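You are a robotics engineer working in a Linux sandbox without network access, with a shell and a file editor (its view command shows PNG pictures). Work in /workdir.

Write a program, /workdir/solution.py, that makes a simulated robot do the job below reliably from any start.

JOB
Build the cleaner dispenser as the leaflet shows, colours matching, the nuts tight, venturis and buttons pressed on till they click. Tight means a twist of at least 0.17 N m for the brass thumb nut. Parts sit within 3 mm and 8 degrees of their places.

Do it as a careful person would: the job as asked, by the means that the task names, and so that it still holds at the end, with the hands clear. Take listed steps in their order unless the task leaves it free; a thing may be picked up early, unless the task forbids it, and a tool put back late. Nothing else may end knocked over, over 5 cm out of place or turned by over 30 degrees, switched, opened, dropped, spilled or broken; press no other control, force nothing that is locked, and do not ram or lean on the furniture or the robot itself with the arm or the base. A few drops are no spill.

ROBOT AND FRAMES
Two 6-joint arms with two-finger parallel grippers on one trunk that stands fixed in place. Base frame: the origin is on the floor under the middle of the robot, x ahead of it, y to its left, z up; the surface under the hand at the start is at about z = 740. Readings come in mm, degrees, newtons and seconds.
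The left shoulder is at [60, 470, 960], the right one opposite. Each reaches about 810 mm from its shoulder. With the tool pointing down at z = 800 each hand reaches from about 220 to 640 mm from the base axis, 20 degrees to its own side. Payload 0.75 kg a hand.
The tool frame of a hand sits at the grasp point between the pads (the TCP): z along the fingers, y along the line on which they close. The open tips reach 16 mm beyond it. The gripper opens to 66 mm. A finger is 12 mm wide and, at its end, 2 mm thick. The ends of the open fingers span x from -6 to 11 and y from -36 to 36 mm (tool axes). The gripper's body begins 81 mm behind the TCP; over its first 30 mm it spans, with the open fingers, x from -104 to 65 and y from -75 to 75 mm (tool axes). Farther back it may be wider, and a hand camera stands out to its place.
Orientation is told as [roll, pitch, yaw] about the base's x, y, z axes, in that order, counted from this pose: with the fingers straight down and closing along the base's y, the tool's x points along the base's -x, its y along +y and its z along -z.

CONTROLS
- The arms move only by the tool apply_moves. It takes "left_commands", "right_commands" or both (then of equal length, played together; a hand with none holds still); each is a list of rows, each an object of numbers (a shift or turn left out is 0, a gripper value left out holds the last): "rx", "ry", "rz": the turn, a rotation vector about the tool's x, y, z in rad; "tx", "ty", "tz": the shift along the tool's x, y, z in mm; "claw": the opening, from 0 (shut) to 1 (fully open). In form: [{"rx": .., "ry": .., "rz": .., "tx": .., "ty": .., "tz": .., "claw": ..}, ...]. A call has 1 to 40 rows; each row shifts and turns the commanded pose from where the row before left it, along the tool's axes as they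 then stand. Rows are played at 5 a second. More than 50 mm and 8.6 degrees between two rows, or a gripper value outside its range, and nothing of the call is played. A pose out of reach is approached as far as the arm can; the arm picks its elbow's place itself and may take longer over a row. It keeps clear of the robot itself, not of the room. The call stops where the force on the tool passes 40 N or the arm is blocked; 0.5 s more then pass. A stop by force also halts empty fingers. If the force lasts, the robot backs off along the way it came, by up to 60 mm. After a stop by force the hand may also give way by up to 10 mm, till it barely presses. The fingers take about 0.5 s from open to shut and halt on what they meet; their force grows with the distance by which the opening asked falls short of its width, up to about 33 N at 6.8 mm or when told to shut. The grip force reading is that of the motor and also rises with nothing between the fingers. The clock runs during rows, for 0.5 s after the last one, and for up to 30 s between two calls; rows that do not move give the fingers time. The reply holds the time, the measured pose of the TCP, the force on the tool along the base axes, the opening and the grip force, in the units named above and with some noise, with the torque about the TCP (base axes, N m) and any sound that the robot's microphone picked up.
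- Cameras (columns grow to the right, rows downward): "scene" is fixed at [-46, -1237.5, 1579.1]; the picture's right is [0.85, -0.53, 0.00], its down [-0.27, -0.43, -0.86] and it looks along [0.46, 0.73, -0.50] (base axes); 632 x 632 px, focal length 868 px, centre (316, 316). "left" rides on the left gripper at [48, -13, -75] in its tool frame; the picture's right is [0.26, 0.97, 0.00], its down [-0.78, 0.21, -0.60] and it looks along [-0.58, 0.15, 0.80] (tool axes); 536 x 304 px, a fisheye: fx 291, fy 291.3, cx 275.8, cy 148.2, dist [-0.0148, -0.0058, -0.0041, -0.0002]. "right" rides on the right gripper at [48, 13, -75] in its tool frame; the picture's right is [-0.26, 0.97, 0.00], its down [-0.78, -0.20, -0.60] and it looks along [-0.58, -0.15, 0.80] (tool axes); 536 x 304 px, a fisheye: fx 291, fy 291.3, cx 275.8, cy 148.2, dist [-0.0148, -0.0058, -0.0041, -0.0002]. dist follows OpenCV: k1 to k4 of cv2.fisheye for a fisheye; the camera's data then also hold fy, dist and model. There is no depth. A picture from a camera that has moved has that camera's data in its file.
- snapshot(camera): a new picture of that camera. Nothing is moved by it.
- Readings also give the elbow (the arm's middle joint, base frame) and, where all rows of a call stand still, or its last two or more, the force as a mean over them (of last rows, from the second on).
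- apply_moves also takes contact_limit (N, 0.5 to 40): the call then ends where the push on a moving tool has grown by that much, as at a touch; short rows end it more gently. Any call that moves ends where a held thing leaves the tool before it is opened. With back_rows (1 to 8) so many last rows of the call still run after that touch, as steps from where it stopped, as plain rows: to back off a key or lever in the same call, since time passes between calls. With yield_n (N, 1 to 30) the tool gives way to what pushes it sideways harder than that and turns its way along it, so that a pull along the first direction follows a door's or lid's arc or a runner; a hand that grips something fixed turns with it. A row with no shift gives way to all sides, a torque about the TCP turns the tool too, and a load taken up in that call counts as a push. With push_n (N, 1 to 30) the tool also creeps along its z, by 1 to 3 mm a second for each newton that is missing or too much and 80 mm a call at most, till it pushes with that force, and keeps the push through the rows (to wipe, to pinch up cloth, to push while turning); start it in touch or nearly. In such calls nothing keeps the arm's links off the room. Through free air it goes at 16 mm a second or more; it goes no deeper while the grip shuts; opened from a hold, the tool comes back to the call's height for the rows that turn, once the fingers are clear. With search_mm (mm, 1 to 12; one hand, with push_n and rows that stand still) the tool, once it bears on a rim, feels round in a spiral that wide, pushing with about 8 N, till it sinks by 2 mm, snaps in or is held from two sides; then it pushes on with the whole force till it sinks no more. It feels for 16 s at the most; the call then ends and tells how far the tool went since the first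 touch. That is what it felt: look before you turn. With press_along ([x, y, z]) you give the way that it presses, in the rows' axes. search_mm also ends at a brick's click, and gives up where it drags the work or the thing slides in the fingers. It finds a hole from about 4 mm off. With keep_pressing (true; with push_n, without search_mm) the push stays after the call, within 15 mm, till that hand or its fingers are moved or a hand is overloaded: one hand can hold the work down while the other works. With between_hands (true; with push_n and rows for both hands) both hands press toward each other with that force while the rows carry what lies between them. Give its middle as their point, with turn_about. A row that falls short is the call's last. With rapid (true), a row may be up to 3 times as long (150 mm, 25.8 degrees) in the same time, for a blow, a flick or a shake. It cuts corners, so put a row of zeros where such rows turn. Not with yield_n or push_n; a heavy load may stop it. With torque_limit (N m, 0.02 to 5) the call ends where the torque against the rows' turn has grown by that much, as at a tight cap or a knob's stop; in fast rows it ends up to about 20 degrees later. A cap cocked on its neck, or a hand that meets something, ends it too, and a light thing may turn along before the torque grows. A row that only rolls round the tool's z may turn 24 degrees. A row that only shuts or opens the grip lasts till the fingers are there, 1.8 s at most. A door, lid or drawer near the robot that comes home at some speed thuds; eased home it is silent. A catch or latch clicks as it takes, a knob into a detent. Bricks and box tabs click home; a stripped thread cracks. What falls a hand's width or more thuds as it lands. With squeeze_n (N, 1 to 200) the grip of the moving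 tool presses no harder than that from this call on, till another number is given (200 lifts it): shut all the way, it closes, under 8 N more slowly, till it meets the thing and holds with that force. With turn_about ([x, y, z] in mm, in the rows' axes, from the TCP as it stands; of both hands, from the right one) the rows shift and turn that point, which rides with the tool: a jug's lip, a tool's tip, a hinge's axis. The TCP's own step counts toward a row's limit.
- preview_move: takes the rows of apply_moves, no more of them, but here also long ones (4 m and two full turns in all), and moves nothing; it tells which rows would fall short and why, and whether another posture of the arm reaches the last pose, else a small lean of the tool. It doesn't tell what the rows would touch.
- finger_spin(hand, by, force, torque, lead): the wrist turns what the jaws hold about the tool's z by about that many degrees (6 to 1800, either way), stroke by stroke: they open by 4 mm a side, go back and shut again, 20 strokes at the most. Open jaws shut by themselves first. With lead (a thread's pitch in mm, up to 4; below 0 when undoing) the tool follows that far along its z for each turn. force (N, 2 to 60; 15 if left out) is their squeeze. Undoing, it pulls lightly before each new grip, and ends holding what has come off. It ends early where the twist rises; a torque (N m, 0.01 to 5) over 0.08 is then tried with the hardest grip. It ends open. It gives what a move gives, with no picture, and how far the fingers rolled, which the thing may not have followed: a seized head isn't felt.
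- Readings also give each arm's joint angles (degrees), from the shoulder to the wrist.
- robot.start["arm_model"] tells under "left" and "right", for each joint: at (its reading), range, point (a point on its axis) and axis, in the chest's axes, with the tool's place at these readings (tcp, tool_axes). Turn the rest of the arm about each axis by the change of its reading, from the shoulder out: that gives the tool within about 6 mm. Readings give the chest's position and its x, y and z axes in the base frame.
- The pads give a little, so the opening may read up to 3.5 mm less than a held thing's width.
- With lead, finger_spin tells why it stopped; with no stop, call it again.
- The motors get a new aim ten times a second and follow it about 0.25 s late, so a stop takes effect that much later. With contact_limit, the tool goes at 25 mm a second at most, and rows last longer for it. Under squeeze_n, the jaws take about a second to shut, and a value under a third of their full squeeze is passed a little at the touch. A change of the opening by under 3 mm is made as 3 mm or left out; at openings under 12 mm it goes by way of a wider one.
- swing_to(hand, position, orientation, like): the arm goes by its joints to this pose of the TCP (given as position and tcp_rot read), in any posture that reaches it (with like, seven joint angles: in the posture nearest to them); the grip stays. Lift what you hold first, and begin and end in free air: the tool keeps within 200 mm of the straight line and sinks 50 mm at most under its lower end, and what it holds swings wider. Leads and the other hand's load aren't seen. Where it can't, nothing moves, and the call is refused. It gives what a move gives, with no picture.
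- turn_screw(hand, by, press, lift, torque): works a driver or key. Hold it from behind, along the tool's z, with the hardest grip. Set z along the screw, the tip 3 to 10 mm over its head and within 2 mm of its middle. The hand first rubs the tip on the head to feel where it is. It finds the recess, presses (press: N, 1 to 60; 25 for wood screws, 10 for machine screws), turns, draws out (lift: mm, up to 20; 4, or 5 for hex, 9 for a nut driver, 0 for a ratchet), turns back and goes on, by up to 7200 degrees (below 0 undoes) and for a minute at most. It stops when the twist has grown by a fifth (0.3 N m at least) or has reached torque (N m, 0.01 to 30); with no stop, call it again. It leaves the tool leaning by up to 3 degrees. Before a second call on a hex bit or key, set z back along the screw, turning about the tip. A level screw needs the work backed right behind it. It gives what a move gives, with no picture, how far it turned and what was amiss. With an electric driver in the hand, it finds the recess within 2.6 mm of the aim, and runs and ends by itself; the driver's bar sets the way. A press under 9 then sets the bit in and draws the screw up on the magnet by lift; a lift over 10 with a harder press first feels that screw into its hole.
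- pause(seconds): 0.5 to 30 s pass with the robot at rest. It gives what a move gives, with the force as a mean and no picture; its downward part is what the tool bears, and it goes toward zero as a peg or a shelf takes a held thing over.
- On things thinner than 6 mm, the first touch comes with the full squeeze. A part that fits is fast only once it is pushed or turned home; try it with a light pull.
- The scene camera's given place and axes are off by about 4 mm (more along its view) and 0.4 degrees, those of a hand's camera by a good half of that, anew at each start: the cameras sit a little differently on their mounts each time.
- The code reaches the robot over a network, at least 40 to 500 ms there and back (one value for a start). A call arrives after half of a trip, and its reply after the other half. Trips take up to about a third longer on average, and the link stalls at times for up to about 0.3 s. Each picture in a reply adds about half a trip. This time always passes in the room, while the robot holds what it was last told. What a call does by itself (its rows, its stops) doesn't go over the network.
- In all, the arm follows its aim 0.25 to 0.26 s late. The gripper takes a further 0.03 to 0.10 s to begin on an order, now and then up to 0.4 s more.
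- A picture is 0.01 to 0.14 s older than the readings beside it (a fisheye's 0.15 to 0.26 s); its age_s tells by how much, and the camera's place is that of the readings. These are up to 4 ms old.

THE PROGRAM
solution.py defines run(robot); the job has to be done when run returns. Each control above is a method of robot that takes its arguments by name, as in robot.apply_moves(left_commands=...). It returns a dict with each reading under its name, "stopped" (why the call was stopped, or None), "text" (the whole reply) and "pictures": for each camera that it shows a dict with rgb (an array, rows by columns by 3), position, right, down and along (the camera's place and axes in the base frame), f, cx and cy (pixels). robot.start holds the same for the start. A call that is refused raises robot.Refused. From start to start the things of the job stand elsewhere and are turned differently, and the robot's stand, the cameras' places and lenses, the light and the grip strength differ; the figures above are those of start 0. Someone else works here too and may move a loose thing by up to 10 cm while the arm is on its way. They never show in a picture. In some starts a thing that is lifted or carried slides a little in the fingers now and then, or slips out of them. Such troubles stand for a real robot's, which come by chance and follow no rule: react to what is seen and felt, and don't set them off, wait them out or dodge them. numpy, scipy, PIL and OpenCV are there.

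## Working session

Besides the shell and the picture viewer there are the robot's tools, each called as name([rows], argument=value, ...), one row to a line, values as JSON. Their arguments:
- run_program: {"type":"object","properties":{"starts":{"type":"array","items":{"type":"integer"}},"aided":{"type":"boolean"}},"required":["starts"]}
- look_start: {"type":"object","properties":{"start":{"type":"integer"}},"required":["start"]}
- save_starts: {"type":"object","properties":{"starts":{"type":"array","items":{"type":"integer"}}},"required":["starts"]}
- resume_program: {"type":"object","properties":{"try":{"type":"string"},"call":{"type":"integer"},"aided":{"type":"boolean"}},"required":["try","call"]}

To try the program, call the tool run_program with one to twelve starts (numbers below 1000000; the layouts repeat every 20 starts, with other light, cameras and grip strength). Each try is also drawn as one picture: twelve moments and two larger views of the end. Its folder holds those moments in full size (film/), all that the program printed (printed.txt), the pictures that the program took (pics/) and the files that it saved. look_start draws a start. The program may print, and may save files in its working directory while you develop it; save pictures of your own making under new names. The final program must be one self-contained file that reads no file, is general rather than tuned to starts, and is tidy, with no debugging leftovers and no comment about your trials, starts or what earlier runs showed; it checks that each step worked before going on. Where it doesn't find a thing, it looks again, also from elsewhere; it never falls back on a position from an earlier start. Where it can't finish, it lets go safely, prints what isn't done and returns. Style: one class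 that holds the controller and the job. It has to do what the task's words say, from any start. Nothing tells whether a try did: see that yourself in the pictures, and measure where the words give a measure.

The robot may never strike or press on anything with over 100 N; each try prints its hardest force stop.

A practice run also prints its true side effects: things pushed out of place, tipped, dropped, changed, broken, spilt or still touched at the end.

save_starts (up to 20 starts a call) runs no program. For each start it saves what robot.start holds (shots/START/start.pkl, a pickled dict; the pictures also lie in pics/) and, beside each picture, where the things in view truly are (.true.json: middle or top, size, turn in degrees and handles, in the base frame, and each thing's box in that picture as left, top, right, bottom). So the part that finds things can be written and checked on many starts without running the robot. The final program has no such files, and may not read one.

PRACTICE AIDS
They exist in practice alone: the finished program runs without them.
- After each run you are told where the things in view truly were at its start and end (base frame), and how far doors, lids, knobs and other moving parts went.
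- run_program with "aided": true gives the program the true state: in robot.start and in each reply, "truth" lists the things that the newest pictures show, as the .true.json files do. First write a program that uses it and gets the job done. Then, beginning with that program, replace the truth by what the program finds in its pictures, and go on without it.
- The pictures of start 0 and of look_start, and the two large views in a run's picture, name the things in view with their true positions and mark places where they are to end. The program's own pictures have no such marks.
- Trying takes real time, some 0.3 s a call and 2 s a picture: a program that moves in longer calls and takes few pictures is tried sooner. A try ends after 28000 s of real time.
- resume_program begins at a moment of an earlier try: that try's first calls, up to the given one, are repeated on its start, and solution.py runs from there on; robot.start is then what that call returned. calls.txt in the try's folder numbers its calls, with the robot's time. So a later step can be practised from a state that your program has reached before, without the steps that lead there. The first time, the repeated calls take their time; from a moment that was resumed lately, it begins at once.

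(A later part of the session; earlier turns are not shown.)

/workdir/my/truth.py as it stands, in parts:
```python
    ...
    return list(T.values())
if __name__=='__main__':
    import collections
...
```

run_program(starts=[2], aided=true)

```text
start 2: the program ran to its end; ended at 12 s after 13 calls; force stops 0; side effects: none; picture: runs/003_start2/film.png
truly, at the start (base frame, mm): dispenser chassis middle [536.0, -5.0, 771.0], turned -82.0 degrees; red piston middle [642.0, 192.0, 770.0], turned 104.0 degrees; yellow metering tip middle [713.0, 230.0, 758.0], turned 102.0 degrees; return spring middle [527.0, -314.0, 751.0], turned 80.0 degrees; blue piston middle [537.0, 278.0, 770.0], turned 98.0 degrees; purple metering tip middle [697.0, 308.0, 758.0], turned 102.0 degrees; return spring middle [539.0, -192.0, 751.0], turned 102.0 degrees; green piston middle [536.0, 180.0, 770.0], turned 72.0 degrees; orange metering tip middle [705.0, 269.0, 758.0], turned 102.0 degrees; return spring middle [381.0, -267.0, 751.0], turned 109.0 degrees; valve cover middle [666.0, -344.0, 747.0], turned -93.0 degrees; venturi middle [422.0, 204.0, 756.0], turned -74.0 degrees; red push button middle [526.0, -405.0, 749.0], turned 90.0 degrees; venturi middle [374.0, 147.0, 756.0], turned -101.0 degrees; blue push button middle [599.0, -231.0, 749.0], turned 84.0 degrees; venturi middle [401.0, 294.0, 756.0], turned -111.0 degrees
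truly, at the end (base frame, mm): dispenser chassis middle [536.0, -5.0, 771.0], turned -82.0 degrees; red piston middle [642.0, 192.0, 770.0], turned 104.0 degrees; yellow metering tip middle [713.0, 230.0, 758.0], turned 102.0 degrees; return spring middle [527.0, -314.0, 751.0], turned 80.0 degrees; blue piston middle [537.0, 278.0, 770.0], turned 98.0 degrees; purple metering tip middle [697.0, 308.0, 758.0], turned 102.0 degrees; return spring middle [539.0, -192.0, 751.0], turned 102.0 degrees; green piston middle [536.0, 180.0, 770.0], turned 72.0 degrees; orange metering tip middle [705.0, 269.0, 758.0], turned 102.0 degrees; valve cover middle [666.0, -344.0, 747.0], turned -93.0 degrees; venturi middle [422.0, 204.0, 756.0], turned -74.0 degrees; red push button middle [526.0, -405.0, 749.0], turned 90.0 degrees; venturi middle [374.0, 147.0, 756.0], turned -101.0 degrees; blue push button middle [599.0, -231.0, 749.0], turned 84.0 degrees; venturi middle [401.0, 294.0, 756.0], turned -111.0 degrees; green push button middle [477.0, -204.0, 749.0], turned 85.0 degrees
: 0, 'foot_top_z': [743.0, 774.0]}, {'name': 'return spring', 'centre': [381.0, -267.0, 751.0], 'size': [17.0, 16.0, 22.0], 'yaw': 109.0, 'tilt': 0, 'foot_top_z': [740.0, 761.0]}, {'name': 'valve cover', 'centre': [666.0, -344.0, 747.0], 'size': [252.0, 52.0, 15.0], 'yaw': -93.0, 'tilt': 0, 'foot_top_z': [740.0, 755.0]}, {'name': 'venturi', 'centre': [422.0, 204.0, 756.0], 'size': [20.0, 81.0, 32.0], 'yaw': -74.0, 'tilt': 0, 'foot_top_z': [740.0, 772.0]}, {'name': 'red push button', 'centre': [526.0, -405.0, 749.0], 'size': [31.0, 31.0, 18.0], 'yaw': 90.0, 'tilt': 0, 'foot_top_z': [740.0, 758.0]}, {'name': 'venturi', 'centre': [374.0, 147.0, 756.0], 'size': [20.0, 81.0, 32.0], 'yaw': -101.0, 'tilt':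 0, 'foot_top_z': [740.0, 772.0]}, {'name': 'blue push button', 'centre': [599.0, -231.0, 749.0], 'size': [31.0, 31.0, 18.0], 'yaw': 84.0, 'tilt': 0, 'foot_top_z': [740.0, 758.0]}, {'name': 'venturi', 'centre': [401.0, 294.0, 756.0], 'size': [20.0, 81.0, 32.0], 'yaw': -111.0, 'tilt': 0, 'foot_top_z': [740.0, 772.0]}], 'pictures': {}}
time: 10.1
left_position: [330.2, 709.1, 966.7]
left_tcp_rot: [-1.2, 1.2, 0.2]
left_contact_force: [-0.4, -2.0, -0.6]
left_torque: [0.03, 0.0, 0.04]
left_gripper_width: 66.0
left_gripper_force: 0.0
left_joint angles: [-41.6, 4.0, 0.0, 103.3, 0.1, 74.5, -41.4]
left_elbow: [119.9, 522.8, 1255.0]
right_position: [496.4, -149.0, 930.7]
right_tcp_rot: [-0.6, -27.5, 20.3]
right_contact_force: [6.6, 5.9, -0.1]
right_torque: [0.02, 0.1, -0.06]
right_gripper_width: 66.0
right_gripper_force: 0.0
right_joint angles: [39.8, 23.3, 0.0, 87.0, -13.4, 44.6, 27.1]
right_elbow: [192.9, -359.0, 1212.0]
chest position: [-0.1, 0.1, 959.9]
chest axes: [[1.0, 0.0, 0.0], [0.0, 1.0, 0.0], [0.0, 0.0, 1.0]]
time: 11.9
left_position: [330.2, 709.2, 966.7]
left_tcp_rot: [-1.2, 1.2, 0.2]
left_contact_force: [0.1, 0.3, -0.6]
left_mean force: [-0.55, -0.81, -0.49]
left_torque: [0.1, 0.04, 0.06]
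left_gripper_width: 66.0
left_gripper_force: 0.0
left_joint angles: [-41.6, 4.0, 0.0, 103.2, 0.1, 74.5, -41.4]
left_elbow: [119.9, 522.8, 1255.0]
right_position: [496.4, -149.3, 930.8]
right_tcp_rot: [-0.6, -27.5, 20.3]
right_contact_force: [6.0, 6.4, -1.0]
right_mean force: [6.09, 6.28, -0.84]
right_torque: [0.01, 0.12, -0.13]
right_gripper_width: 66.0
right_gripper_force: 0.1
right_joint angles: [39.8, 23.2, 0.0, 87.1, -13.5, 44.6, 27.1]
right_elbow: [192.9, -359.0, 1212.0]
chest position: [-0.1, 0.1, 959.9]
chest axes: [[1.0, 0.0, 0.0], [0.0, 1.0, 0.0], [0.0, 0.0, 1.0]]
```

```bash
cd /workdir; ls -R runs/003_start2 | head -60; cat runs/003_start2/calls.txt; cut -c1-900 runs/003_start2/printed.txt | head -75
```

```text
runs/003_start2:
calls.txt
film
film.png
pics
printed.txt
solution.py

runs/003_start2/film:
00_0s.png
01_0s.png
02_5s.png
03_5s.png
04_5s.png
05_5s.png
06_12s.png
07_12s.png
08_12s.png
09_12s.png
10_12s.png
11_12s.png

runs/003_start2/pics:
000_left.json
000_left.png
000_right.json
000_right.png
000_scene.json
000_scene.png
010_right.json
010_right.png
013_right.json
013_right.png
1 1.6 s apply_moves
2 2.7 s apply_moves
3 3.7 s apply_moves
4 4.5 s apply_moves
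5 5.4 s apply_moves
6 6.2 s apply_moves
7 7.2 s apply_moves
8 8.1 s apply_moves
9 8.2 s snapshot
10 8.4 s preview_move
11 10.1 s swing_to
12 10.2 s snapshot
13 11.9 s pause
True
0.6975665092468262 dict_keys(['stopped', 'text', 'time', 'left_position', 'left_tcp_rot', 'left_contact_force', 'left_torque', 'left_gripper_width', 'left_gripper_force', 'left_joint angles', 'left_elbow', 'right_position', 'right_tcp_rot', 'right_contact_force', 'right_torque', 'right_gripper_width', 'right_gripper_force', 'right_joint angles', 'right_elbow', "right joints allow a turn about the tool's z of", 'chest position', 'chest axes', 'truth', 'pictures']) <class 'dict'> []
time: 1.6
left_position: [330.2, 708.9, 966.5]
left_tcp_rot: [-1.2, 1.2, 0.2]
left_contact_force: [-0.6, -0.4, -1.0]
left_torque: [0.07, -0.01, 0.06]
left_gripper_width: 66.0
left_gripper_force: 0.1
left_joint angles: [-41.6, 3.9, 0.0, 103.3, 0.1, 74.5, -41.4]
left_elbow: [119.9, 522.8, 1255.0]
right_position: [378.2, -118.9, 977.3]
right_tcp_rot: [-0.8, 0.6, 0.1]
right_contact_force: [-6.7, -5.6, -1.7]
right_torque: [0.14, -0.02, -0.06]
right_gripper_width: 66.0
right_gripper_force: 0.1
right_joint angles: [47.8, 24.6, 0.0, 71.3, 0.0, 85.1, 47.7]
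right_elbow: [180.1, -337.0, 1208.1]
right joints allow a turn about the tool's z of: [120.0, -220.0]
chest position: [-0.1, 0.1, 959.9]
chest axes: [[1.0, 0.0, 0.0], [0.0, 1.0, 0.0], [0.0, 0.0, 1.0]]
time: 2.7
left_position: [330.2, 708.9, 966.5]
left_tcp_rot: [-1.2, 1.2, 0.2]
left_contact_force: [-0.5, -0.8, -0.8]
left_mean force: [-0.85, -1.14, -0.57]
left_torque: [0.09, -0.03, 0.04]
left_gripper_width: 66.0
left_gripper_force: 0.1
left_joint angles: [-41.6, 3.9, 0.0, 103.3, 0.1, 74.5, -41.4]
left_elbow: [119.9, 522.8, 1255.0]
right_position: [378.5, -118.6, 977.3]
right_tcp_rot: [-0.8, 0.6, 0.1]
right_contact_force: [-5.9, -6.5, -1.6]
right_mean force: [-6.07, -6.16, -2.06]
right_torque: [0.12, -0.05, -0.08]
right_gripper_width: 66.0
right_gripper_force: 0.1
right_joint angles: [47.8, 24.6, 0.0, 71.2, 0.0, 85.1, 47.7]
right_elbow: [180.1, -337.0, 1208.1]
right joints allow a turn about the tool's z of: [120.0, -220.0]
chest position: [-0.1, 0.1, 959.9]
chest axes: [[1.0, 0.0, 0.0], [0.0, 1.0, 0.0], [0.0, 0.0, 1.0]]
[378.7, -118.5, 977.2] [-0.8, 0.6, 0.1]
4.5 [379.7, -117.8, 977.3] [-0.8, 0.6, 0.1]
5.4 [380.0, -117.5, 977.3] [-0.8, 0.6, 0.1]
6.2 [380.5, -116.7, 977.3] [-0.8, 0.6, 0.1]
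7.2 [380.8, -116.4, 977.3] [-0.8, 0.6, 0.1]
8.1 [381.0, -116.0, 977.3] [-0.8, 0.6, 0.1]
0.6228795051574707 dict_keys(['stopped', 'text', 'taken', 'truth', 'pictures']) taken
{'stopped': None, 'text': 'right hand would fall short: row 1 (row 1: the arm is stretched; short by 180.0 mm and 0.0 degrees; no clear posture reaches the last pose from here)', 'right hand would fall short': 'row 1 (row 1: the arm is stretched; short by 180.0 mm and 0.0 degrees; no clear posture reaches the last pose from here)', 'truth': [{'name': 'dispenser chassis', 'centre': [536.0, -5.0, 771.0], 'size': [286.0, 170.0, 63.0], 'yaw': -82.0, 'tilt': 0, 'foot_top_z': [740.0, 803.0]}, {'name': 'red piston', 'centre': [642.0, 192.0, 770.0], 'size': [24.0, 24.0, 60.0], 'yaw': 104.0, 'tilt': 0, 'foot_top_z': [740.0, 800.0]}, {'name': 'yellow metering tip', 'centre': [713.0, 230.0, 758.0], 'size': [15.0, 15.0, 31.0], 'yaw': 102.0, 'tilt': 0, 'foot_top_z': [743.0, 774.0]}, {'name': 'return spring', 'centre': [527.0, -314.0, 751.0], 'size': [17.0, 16.0, 22.0], 'yaw': 80.0, 'tilt': 0, 'foot_t
time: 10.1
left_position: [330.2, 709.1, 966.7]
left_tcp_rot: [-1.2, 1.2, 0.2]
left_contact_force: [-0.4, -2.0, -0.6]
left_torque: [0.03, 0.0, 0.04]
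left_gripper_width: 66.0
left_gripper_force: 0.0
left_joint angles: [-41.6, 4.0, 0.0, 103.3, 0.1, 74.5, -41.4]
left_elbow: [119.9, 522.8, 1255.0]
right_position: [496.4, -149.0, 930.7]
right_tcp_rot: [-0.6, -27.5, 20.3]
right_contact_force: [6.6, 5.9, -0.1]
right_torque: [0.02, 0.1, -0.06]
right_gripper_width: 66.0
right_gripper_force: 0.0
right_joint angles: [39.8, 23.3, 0.0, 87.0, -13.4, 44.6, 27.1]
right_elbow: [192.9, -359.0, 1212.0]
chest position: [-0.1, 0.1, 959.9]
chest axes: [[1.0, 0.0, 0.0], [0.0, 1.0, 0.0], [0.0, 0.0, 1.0]]
time: 11.9
left_position: [330.2, 709.2, 966.7]
left_tcp_rot: [-1.2, 1.2, 0.2]
```

```bash
cd /workdir; cat > my/lib.py <<'E'
import numpy as np, pickle, time, cv2
from scipy.spatial.transform import Rotation as Rot
R0=np.diag([-1.,1,-1])
def rpy(a): return Rot.from_euler('xyz',a,degrees=True).as_matrix()@R0
def to_rpy(R): return Rot.from_matrix(R@R0).as_euler('xyz',degrees=True)
def rv(v): return cv2.Rodrigues(np.asarray(v,float))[0]
def lg(R): return Rot.from_matrix(R).as_rotvec()
def T(R,p):
    M=np.eye(4); M[:3,:3]=R; M[:3,3]=p; return M
def inv(M): return T(M[:3,:3].T,-M[:3,:3].T@M[:3,3])
JI=[0,1,3,4,5,6]
class Arm:
    def __init__(s,start,hand):
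        m=start['arm_model'][hand]; s.hand=hand
        s.at=np.radians(np.array(m['at'])[JI]); s.rng=np.radians(np.array(m['range'])[JI])
        s.pt=np.array(m['point'])[JI]+[0,0,960]; s.ax=np.array(m['axis'])[JI]; s.ax/=np.linalg.norm(s.ax,axis=1)[:,None]
        s.M=T(Rot.from_matrix(np.array(m['tool_axes']).T).as_matrix(),np.array(m['tcp'])+[0,0,960])
        s.sh=s.pt[1]
    def fk(s,q,jac=False):
        G=np.eye(4); A=[];P=[]
        for i in range(6):
            A.append(G[:3,:3]@s.ax[i]); P.append(G[:3,:3]@s.pt[i]+G[:3,3])
            R=rv(s.ax[i]*(q[i]-s.at[i])); G=G@T(R,s.pt[i]-R@s.pt[i])
        G=G@s.M
        if not jac: return G
        A=np.array(A);P=np.array(P)
        return G,np.vstack([np.cross(A,G[:3,3]-P).T,A.T]),A,P
    def ik(s,G,q0=None):
        if q0 is None:
            d=G[:3,3]-s.sh; a=np.arctan2(d[1],d[0])*s.ax[0][2]
            q0=np.array([a,.3,1.3,0,1.2,a])
        q=np.array(q0,float)
        for k in range(60):
            F,J,_,_=s.fk(q,True)
            e=np.r_[G[:3,3]-F[:3,3],300*lg(G[:3,:3]@F[:3,:3].T)]
            if np.linalg.norm(e)<1e-3: break
            J=J.copy(); J[3:]*=300
            dq=np.linalg.solve(J.T@J+25*np.eye(6),J.T@e); dq*=min(1,.4/np.abs(dq).max())
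            q=np.clip(q+dq,s.rng[:,0],s.rng[:,1])
        return q,np.linalg.norm(e)
    def reach(s,G): return np.linalg.norm(G[:3,3]-200*G[:3,2]-s.sh)
    def pose(s,p,tilt,spin=0,az=None):
        """tool leaning outward by tilt toward az; spin about tool z"""
        if az is None: d=np.array(p)-s.sh; az=np.degrees(np.arctan2(d[1],d[0]))
        return T(rpy([0,-tilt,az])@rv([0,0,np.radians(spin)]),p)
class Dev:
    def __init__(s,robot):
        s.r=robot; s.last=robot.start; s.log=[]; s.pics=[]
        am=robot.start if 'arm_model' in robot.start else None
        if am is None: am=pickle.load(open('/workdir/shots/0/start.pkl','rb'))
        s.arm={h:Arm(am,h) for h in('left','right')}
        s.cmd={h:s.meas(h) for h in s.arm}
    def meas(s,h): return T(rpy(s.last[h+'_tcp_rot']),s.last[h+'_position'])
    def q(s,h): return np.radians(np.array(s.last[h+'_joint angles'])[JI])
    def rec(s,kind,h,r):
        s.last=r; s.log.append(dict(kind=kind,hand=h,cmd=s.cmd[h].copy(),r={k:v for k,v in r.items() if k!='pictures'})); return r
    def swing(s,h,G):
        q,e=s.arm[h].ik(G); like=list(np.insert(np.degrees(q),2,0))
        r=s.r.swing_to(hand=h,position=[float(x) for x in G[:3,3]],orientation=[float(x) for x in to_rpy(G[:3,:3])],like=[float(x) for x in like]); s.cmd[h]=G.copy(); return s.rec('swing',h,r)
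    def rows(s,A,B,step=30,astep=6,n=None):
        w=lg(A[:3,:3].T@B[:3,:3]); d=B[:3,3]-A[:3,3]
        n=n or max(1,int(np.ceil(max(np.linalg.norm(d)/step,np.degrees(np.linalg.norm(w))/astep))))
        rows=[];R=A[:3,:3]
        for k in range(n):
            t=R.T@d/n; rows.append(dict(zip(['rx','ry','rz','tx','ty','tz'],map(float,np.r_[w/n,t])))); R=R@rv(w/n)
        return rows
    def go(s,h,G,step=30,hold=1,claw=None,**kw):
        rows=s.rows(s.cmd[h],G,step)+[dict(tx=0.) for _ in range(hold)]
        if claw is not None: rows[0]['claw']=claw
        while rows:
            r=s.r.apply_moves(**{h+'_commands':rows[:40]},**kw); rows=rows[40:]
            if r['stopped']: break
        s.cmd[h]=G.copy(); return s.rec('go',h,r)
    def to(s,h,G,n=3,**kw):
        for k in range(n):
            M=s.meas(h); C=s.cmd[h]
            r=s.go(h,T(G[:3,:3]@M[:3,:3].T@C[:3,:3],C[:3,3]+G[:3,3]-M[:3,3]),**kw)
        return r
    def grip(s,h,c,**kw):
        return s.rec('grip',h,s.r.apply_moves(**{h+'_commands':[dict(claw=c),dict(tx=0.),dict(tx=0.)]},**kw))
    def snap(s,c,tag=''):
        r=s.r.snapshot(camera=c); p=dict(r['pictures'][c]); p.update(cam=c,tag=tag,truth=r.get('truth'),state={k:v for k,v in s.last.items() if k not in('pictures','text')},cmd={h:v.copy() for h,v in s.cmd.items()})
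        s.pics.append(p); return p
    def save(s): pickle.dump(dict(log=s.log,pics=s.pics,start=s.r.start),open('dev.pkl','wb'))
    def say(s,h,tag=''):
        r=s.last; print(tag,r['time'],h,r[h+'_position'],r[h+'_tcp_rot'],'F',r[h+'_contact_force'],'w',r[h+'_gripper_width'],r[h+'_gripper_force'],r['stopped'])
E
cat > solution.py <<'E'
import sys; sys.path.insert(0,'/workdir/my')
from lib import *
def run(robot):
    d=Dev(robot)
    R=d.arm['right']; L=d.arm['left']
    def view(h,p,tilt,az=None,spin=0,tag=''):
        G=d.arm[h].pose(p,tilt,spin,az); print(tag,'reach',d.arm[h].reach(G))
        d.go(h,G,hold=2); d.say(h,tag); d.snap(h,tag)
    d.swing('right',R.pose([400,-120,950],0,az=0)); 
    d.snap('scene')
    view('right',[560,-60,960],30,0,tag='leaf')
    view('right',[640,-60,960],45,10,tag='leaf2')
    view('right',[620,30,940],55,10,tag='leaf3')
    view('right',[560,-40,900],30,30,tag='ch')
    view('right',[560,-40,840],30,30,tag='ch')
    view('right',[500,-20,840],20,10,tag='ch')
    view('right',[450,-20,830],0,0,tag='ch')
    view('right',[570,-100,840],25,60,tag='ch')
    view('right',[540,-200,810],0,0,tag='spring')
    view('right',[580,-280,800],10,0,tag='nut')
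    view('right',[640,-350,810],15,0,tag='cover')
    view('right',[400,-350,950],0,0,tag='')
    d.swing('left',L.pose([400,300,950],0,az=0)); 
    view('left',[400,200,860],0,0,tag='vent')
    view('left',[410,205,800],0,0,tag='vent')
    view('left',[410,205,820],0,-80,tag='vent')
    view('left',[520,220,850],0,0,tag='pist')
    view('left',[690,270,850],35,-15,tag='tips')
    view('left',[700,290,820],30,-15,tag='tips')
    view('left',[560,100,850],25,-50,tag='ch')
    d.save()
E
```

```text
(no output)
```

run_program(starts=[2], aided=true)

```text
start 2: the program ran to its end; ended at 51 s after 41 calls; force stops 0; side effects: none; picture: runs/004_start2/film.png
truly, at the start (base frame, mm): dispenser chassis middle [536.0, -5.0, 771.0], turned -82.0 degrees; red piston middle [642.0, 192.0, 770.0], turned 104.0 degrees; yellow metering tip middle [713.0, 230.0, 758.0], turned 102.0 degrees; return spring middle [527.0, -314.0, 751.0], turned 80.0 degrees; blue piston middle [537.0, 278.0, 770.0], turned 98.0 degrees; purple metering tip middle [697.0, 308.0, 758.0], turned 102.0 degrees; return spring middle [539.0, -192.0, 751.0], turned 102.0 degrees; green piston middle [536.0, 180.0, 770.0], turned 72.0 degrees; orange metering tip middle [705.0, 269.0, 758.0], turned 102.0 degrees; return spring middle [381.0, -267.0, 751.0], turned 109.0 degrees; valve cover middle [666.0, -344.0, 747.0], turned -93.0 degrees; venturi middle [422.0, 204.0, 756.0], turned -74.0 degrees; red push button middle [526.0, -405.0, 749.0], turned 90.0 degrees; venturi middle [374.0, 147.0, 756.0], turned -101.0 degrees; blue push button middle [599.0, -231.0, 749.0], turned 84.0 degrees; venturi middle [401.0, 294.0, 756.0], turned -111.0 degrees
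truly, at the end (base frame, mm): dispenser chassis middle [536.0, -5.0, 771.0], turned -82.0 degrees; red piston middle [642.0, 192.0, 770.0], turned 104.0 degrees; yellow metering tip middle [713.0, 230.0, 758.0], turned 102.0 degrees; return spring middle [527.0, -314.0, 751.0], turned 80.0 degrees; purple metering tip middle [697.0, 308.0, 758.0], turned 102.0 degrees; return spring middle [539.0, -192.0, 751.0], turned 102.0 degrees; green piston middle [536.0, 180.0, 770.0], turned 72.0 degrees; orange metering tip middle [705.0, 269.0, 758.0], turned 102.0 degrees; return spring middle [381.0, -267.0, 751.0], turned 109.0 degrees; valve cover middle [666.0, -344.0, 747.0], turned -93.0 degrees; venturi middle [422.0, 204.0, 756.0], turned -74.0 degrees; red push button middle [526.0, -405.0, 749.0], turned 90.0 degrees; venturi middle [374.0, 147.0, 756.0], turned -101.0 degrees; blue push button middle [599.0, -231.0, 749.0], turned 84.0 degrees; venturi middle [401.0, 294.0, 756.0], turned -111.0 degrees; green push button middle [477.0, -204.0, 749.0], turned 85.0 degrees
leaf reach 598.4145720150872
leaf 3.5 right [555.9, -59.4, 945.7] [-1.0, -28.7, 0.6] F [0.3, -0.3, -0.9] w 66.0 0.0 None
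leaf2 reach 602.3340405413295
leaf2 5.5 right [637.0, -58.9, 939.9] [-1.3, -43.3, 11.3] F [7.1, 5.3, 1.7] w 66.0 0.1 None
leaf3 reach 624.7080157350382
leaf3 6.8 right [627.8, -28.8, 915.6] [-2.1, -46.0, 11.8] F [7.6, 8.5, -1.9] w 66.0 0.1 None
ch reach 572.8113563213719
ch 9.3 right [562.6, -97.5, 893.4] [2.0, -21.6, 29.3] F [7.9, 7.1, -1.4] w 66.0 0.1 None
ch reach 564.0285810487826
ch 10.9 right [558.2, -100.4, 851.8] [2.3, -23.2, 29.4] F [1.5, 0.2, 3.6] w 66.0 0.1 None
ch reach 579.1574079100494
ch 12.9 right [497.7, -84.7, 853.9] [-0.8, -12.5, 10.4] F [-8.1, -8.5, 0.8] w 66.0 0.2 None
ch reach 599.5831885568507
ch 15.0 right [446.3, -82.8, 849.9] [-2.1, 6.8, 0.2] F [-7.7, -7.0, -0.4] w 66.0 0.1 None
ch reach 557.3351210991738
ch 18.4 right [565.3, -161.2, 846.7] [5.8, -19.2, 57.9] F [-9.5, -3.5, -0.4] w 66.0 0.0 None
spring reach 552.9918625079396
spring 21.9 right [531.5, -259.4, 826.4] [-1.6, 7.3, 0.7] F [-8.6, -3.7, 0.2] w 66.0 0.1 None
nut reach 522.4495026818355
nut 23.8 right [571.0, -340.7, 803.3] [-1.4, -1.8, 0.0] F [9.2, 2.3, -2.9] w 66.0 0.0 None
cover reach 543.4136840003857
cover 25.8 right [632.0, -410.6, 816.0] [-1.2, -7.3, 0.3] F [-8.0, -0.2, 1.4] w 66.0 0.0 None
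 reach 407.55367744629666
 29.0 right [415.9, -410.4, 983.0] [-1.3, 7.7, 0.0] F [6.3, 0.1, 0.9] w 66.0 0.1 None
vent reach 445.5333881989093
vent 33.5 left [396.3, 204.0, 854.3] [0.9, 1.2, -0.1] F [-4.5, 3.5, 0.5] w 66.0 0.0 None
vent reach 440.8230937689177
vent 35.3 left [407.4, 203.7, 796.5] [0.3, 0.5, 0.1] F [0.6, -1.2, 2.3] w 66.0 0.0 None
vent reach 443.08577047790646
vent 39.4 left [402.3, 208.6, 804.5] [-1.5, 1.6, -79.9] F [1.8, -1.9, -2.3] w 66.0 0.1 None
pist reach 531.224999411737
pist 43.5 left [513.0, 220.9, 839.7] [0.6, 1.3, -0.5] F [-8.1, 5.0, 0.7] w 66.0 0.1 None
tips reach 549.0582589446079
tips 46.1 left [683.6, 272.1, 834.8] [0.2, -32.9, -15.1] F [-9.3, 3.0, 1.7] w 66.0 0.0 None
tips reach 565.8149750575536
tips 47.7 left [694.0, 292.5, 805.2] [0.0, -28.3, -14.8] F [-12.0, 3.0, 1.1] w 66.0 0.0 None
ch reach 544.8646933069025
ch 50.6 left [551.1, 106.9, 818.4] [-0.8, -21.7, -49.3] F [-0.7, -0.6, -5.0] w 66.0 0.1 None
```

```bash
cd /workdir; cat > my/view.py <<'E'
import sys,pickle,numpy as np,cv2
from PIL import Image
def sheet(ims,cols,scale=1,name='my/a.png',labels=None):
    ims=[cv2.resize(np.ascontiguousarray(i),None,fx=scale,fy=scale,interpolation=cv2.INTER_CUBIC) for i in ims]
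    H=max(i.shape[0] for i in ims);W=max(i.shape[1] for i in ims)
    rows=(len(ims)+cols-1)//cols; o=np.zeros((rows*H,cols*W,3),np.uint8)
    for k,i in enumerate(ims):
        if labels: cv2.putText(i,str(labels[k]),(4,14),0,.5,(255,255,0),1,cv2.LINE_AA)
        o[k//cols*H:k//cols*H+i.shape[0],k%cols*W:k%cols*W+i.shape[1]]=i
    Image.fromarray(o).save(name if name.startswith('/') else '/workdir/'+name)
if __name__=='__main__':
    import glob
    D=pickle.load(open(glob.glob(f'/workdir/runs/{sys.argv[1]}_*')[0]+'/dev.pkl','rb'))['pics']
    ix=eval(sys.argv[2]); ix=[i for i in ix if i<len(D)]
    sheet([D[i]['rgb'] for i in ix],int(sys.argv[3]),float(sys.argv[4]),labels=[f"{i} {D[i].get('tag','')}" for i in ix],name=sys.argv[5] if len(sys.argv)>5 else 'my/a.png')
E
python3 my/view.py 004 "range(1,13)" 3 1.2 my/a.png; python3 my/view.py 004 "range(13,20)" 3 1.2 my/b.png
```

```text
(no output)
```

View /workdir/my/a.png

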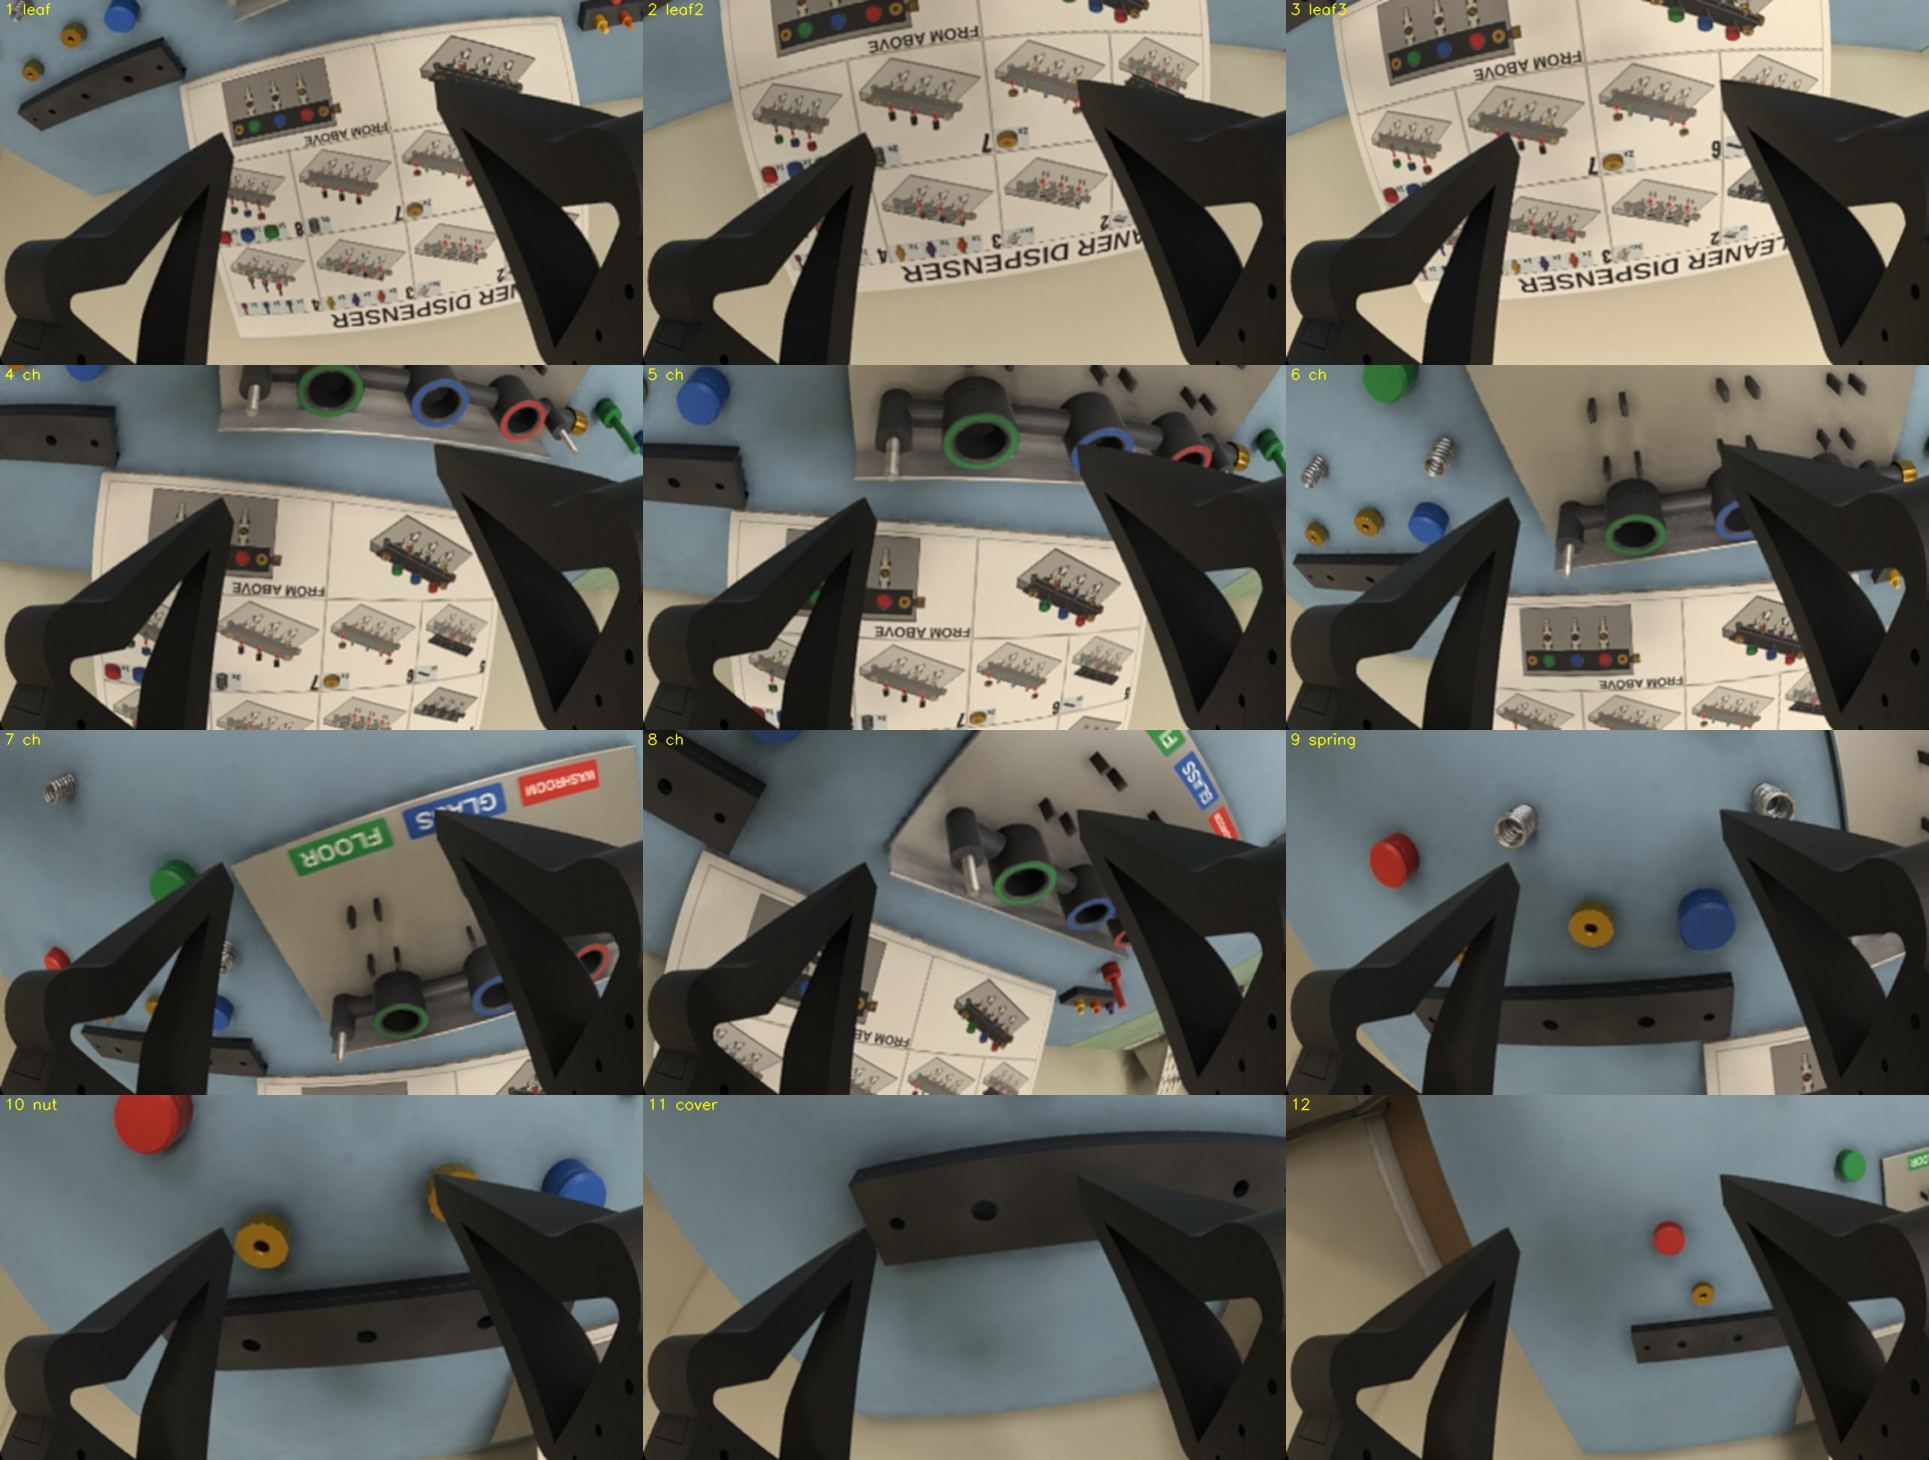

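View /workdir/my/b.png

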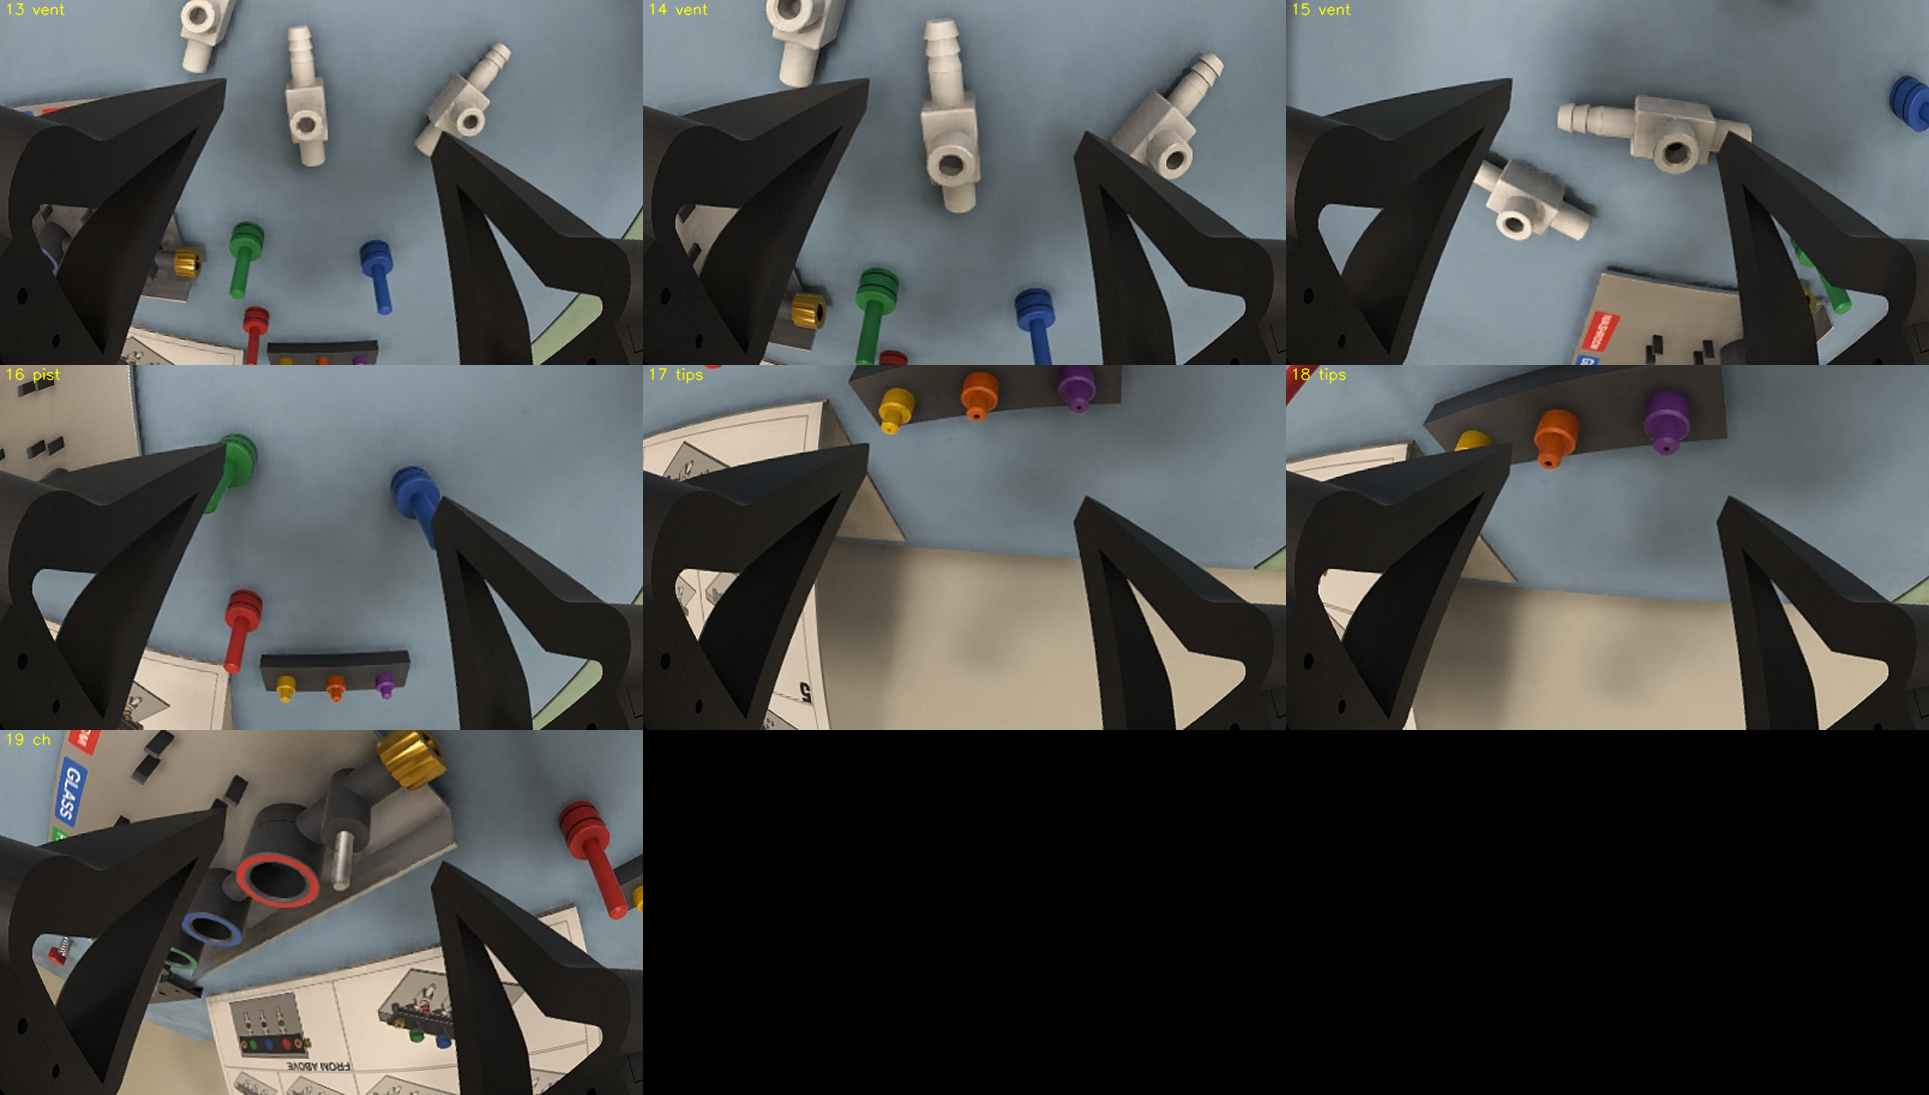

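```bash
cd /workdir; cat > solution.py <<'E'
import sys; sys.path.insert(0,'/workdir/my')
from lib import *
def run(robot):
    d=Dev(robot)
    R=d.arm['right']; L=d.arm['left']
    def view(h,p,tilt,az=None,spin=0,tag=''):
        G=d.arm[h].pose(p,tilt,spin,az); print(tag,'reach',d.arm[h].reach(G))
        assert d.arm[h].reach(G)<600
        d.go(h,G,hold=2); d.say(h,tag); d.snap(h,tag)
    d.swing('right',R.pose([400,-120,950],0,az=0)); 
    view('right',[600,-60,900],40,10,tag='leaf')
    view('right',[690,-80,880],55,15,tag='leaf')
    view('right',[690,-90,850],50,10,tag='leaf')
    view('right',[450,-120,950],0,0)
    # stud on the right: chassis centre (536,-5), yaw -82
    c=np.array([536,-5.]); a=np.radians(-82); ex=np.array([np.cos(a),np.sin(a)]); ey=np.array([-ex[1],ex[0]])
    p=c+ex*83+ey*47
    print(p)
    view('right',[p[0]-10,p[1],850],25,8,tag='above')
    d.grip('right',0.0)
    d.snap('right','shut')
    view('right',[p[0],p[1]-0,830],25,8,tag='above')
    d.save()
    G=R.pose([400,-350,950],0,az=0); d.go('right',G)
    d.swing('left',L.pose([400,300,950],0,az=0)); 
    d.grip('left',0.0)
    view('left',[680,100,920],55,-15,tag='leaf')
    view('left',[690,90,870],55,-15,tag='leaf')
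    view('left',[670,70,830],50,-20,tag='leaf')
    d.save()
E
```

```text
(no output)
```

run_program(starts=[2])

```text
start 2: the program ran to its end; ended at 30 s after 24 calls; force stops 0; side effects: none; picture: runs/005_start2/film.png
truly, at the start (base frame, mm): dispenser chassis middle [536.0, -5.0, 771.0], turned -82.0 degrees; red piston middle [642.0, 192.0, 770.0], turned 104.0 degrees; yellow metering tip middle [713.0, 230.0, 758.0], turned 102.0 degrees; return spring middle [527.0, -314.0, 751.0], turned 80.0 degrees; blue piston middle [537.0, 278.0, 770.0], turned 98.0 degrees; purple metering tip middle [697.0, 308.0, 758.0], turned 102.0 degrees; return spring middle [539.0, -192.0, 751.0], turned 102.0 degrees; green piston middle [536.0, 180.0, 770.0], turned 72.0 degrees; orange metering tip middle [705.0, 269.0, 758.0], turned 102.0 degrees; return spring middle [381.0, -267.0, 751.0], turned 109.0 degrees; valve cover middle [666.0, -344.0, 747.0], turned -93.0 degrees; venturi middle [422.0, 204.0, 756.0], turned -74.0 degrees; red push button middle [526.0, -405.0, 749.0], turned 90.0 degrees; venturi middle [374.0, 147.0, 756.0], turned -101.0 degrees; blue push button middle [599.0, -231.0, 749.0], turned 84.0 degrees; venturi middle [401.0, 294.0, 756.0], turned -111.0 degrees
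truly, at the end (base frame, mm): dispenser chassis middle [536.0, -5.0, 771.0], turned -82.0 degrees; red piston middle [642.0, 192.0, 770.0], turned 104.0 degrees; yellow metering tip middle [713.0, 230.0, 758.0], turned 102.0 degrees; return spring middle [527.0, -314.0, 751.0], turned 80.0 degrees; blue piston middle [537.0, 278.0, 770.0], turned 98.0 degrees; purple metering tip middle [697.0, 308.0, 758.0], turned 102.0 degrees; return spring middle [539.0, -192.0, 751.0], turned 102.0 degrees; orange metering tip middle [705.0, 269.0, 758.0], turned 102.0 degrees; return spring middle [381.0, -267.0, 751.0], turned 109.0 degrees; valve cover middle [666.0, -344.0, 747.0], turned -93.0 degrees; venturi middle [422.0, 204.0, 756.0], turned -74.0 degrees; red push button middle [526.0, -405.0, 749.0], turned 90.0 degrees; venturi middle [374.0, 147.0, 756.0], turned -101.0 degrees; blue push button middle [599.0, -231.0, 749.0], turned 84.0 degrees; venturi middle [401.0, 294.0, 756.0], turned -111.0 degrees; green push button middle [477.0, -204.0, 749.0], turned 85.0 degrees
leaf reach 574.3488786375988
leaf 3.6 right [593.7, -61.2, 883.9] [-1.0, -38.1, 10.9] F [-8.4, -8.6, -1.1] w 66.0 0.0 None
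leaf reach 587.0086452628786
leaf 5.7 right [684.5, -82.2, 862.5] [-0.8, -53.2, 15.6] F [-8.8, -8.2, 2.9] w 66.0 0.1 None
leaf reach 595.6404349936349
leaf 7.3 right [684.3, -92.0, 832.9] [-1.0, -48.4, 10.8] F [-12.3, -9.8, 1.9] w 66.0 0.1 None
 reach 557.4047003748713
 10.4 right [451.2, -122.3, 930.9] [-1.3, 1.4, -0.1] F [9.7, 7.2, -1.2] w 66.0 0.1 None
[594.09396661 -80.65111396]
above reach 584.4612001820908
above 12.8 right [576.5, -81.4, 835.3] [-0.8, -23.2, 8.3] F [-9.2, -7.4, -0.2] w 66.0 0.1 None
above reach 589.9595664744595
above 16.1 right [586.6, -82.2, 815.7] [-0.9, -23.4, 8.4] F [-11.9, -8.7, 2.0] w 0.0 25.6 None
leaf reach 571.0669227464457
leaf 26.9 left [679.0, 104.4, 904.2] [1.1, -53.4, -15.7] F [-3.1, 2.4, 2.2] w 0.0 26.1 None
leaf reach 580.6314601083398
leaf 28.6 left [688.0, 95.9, 852.7] [1.3, -53.2, -15.7] F [-9.2, 7.0, 3.0] w 0.0 25.4 None
leaf reach 581.3881007758222
leaf 30.2 left [667.2, 74.7, 814.5] [0.3, -48.4, -19.7] F [-5.1, 4.1, 2.2] w 0.0 26.3 None
```

```bash
cd /workdir; python3 - <<'E'
import sys; sys.path.insert(0,'my')
from view import *
D=pickle.load(open('runs/005_start2/dev.pkl','rb'))['pics']
sheet([D[i]['rgb'][::-1,::-1] for i in [1,2,5,7,8,9]],2,1.8)
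E
```

```text
(no output)
```

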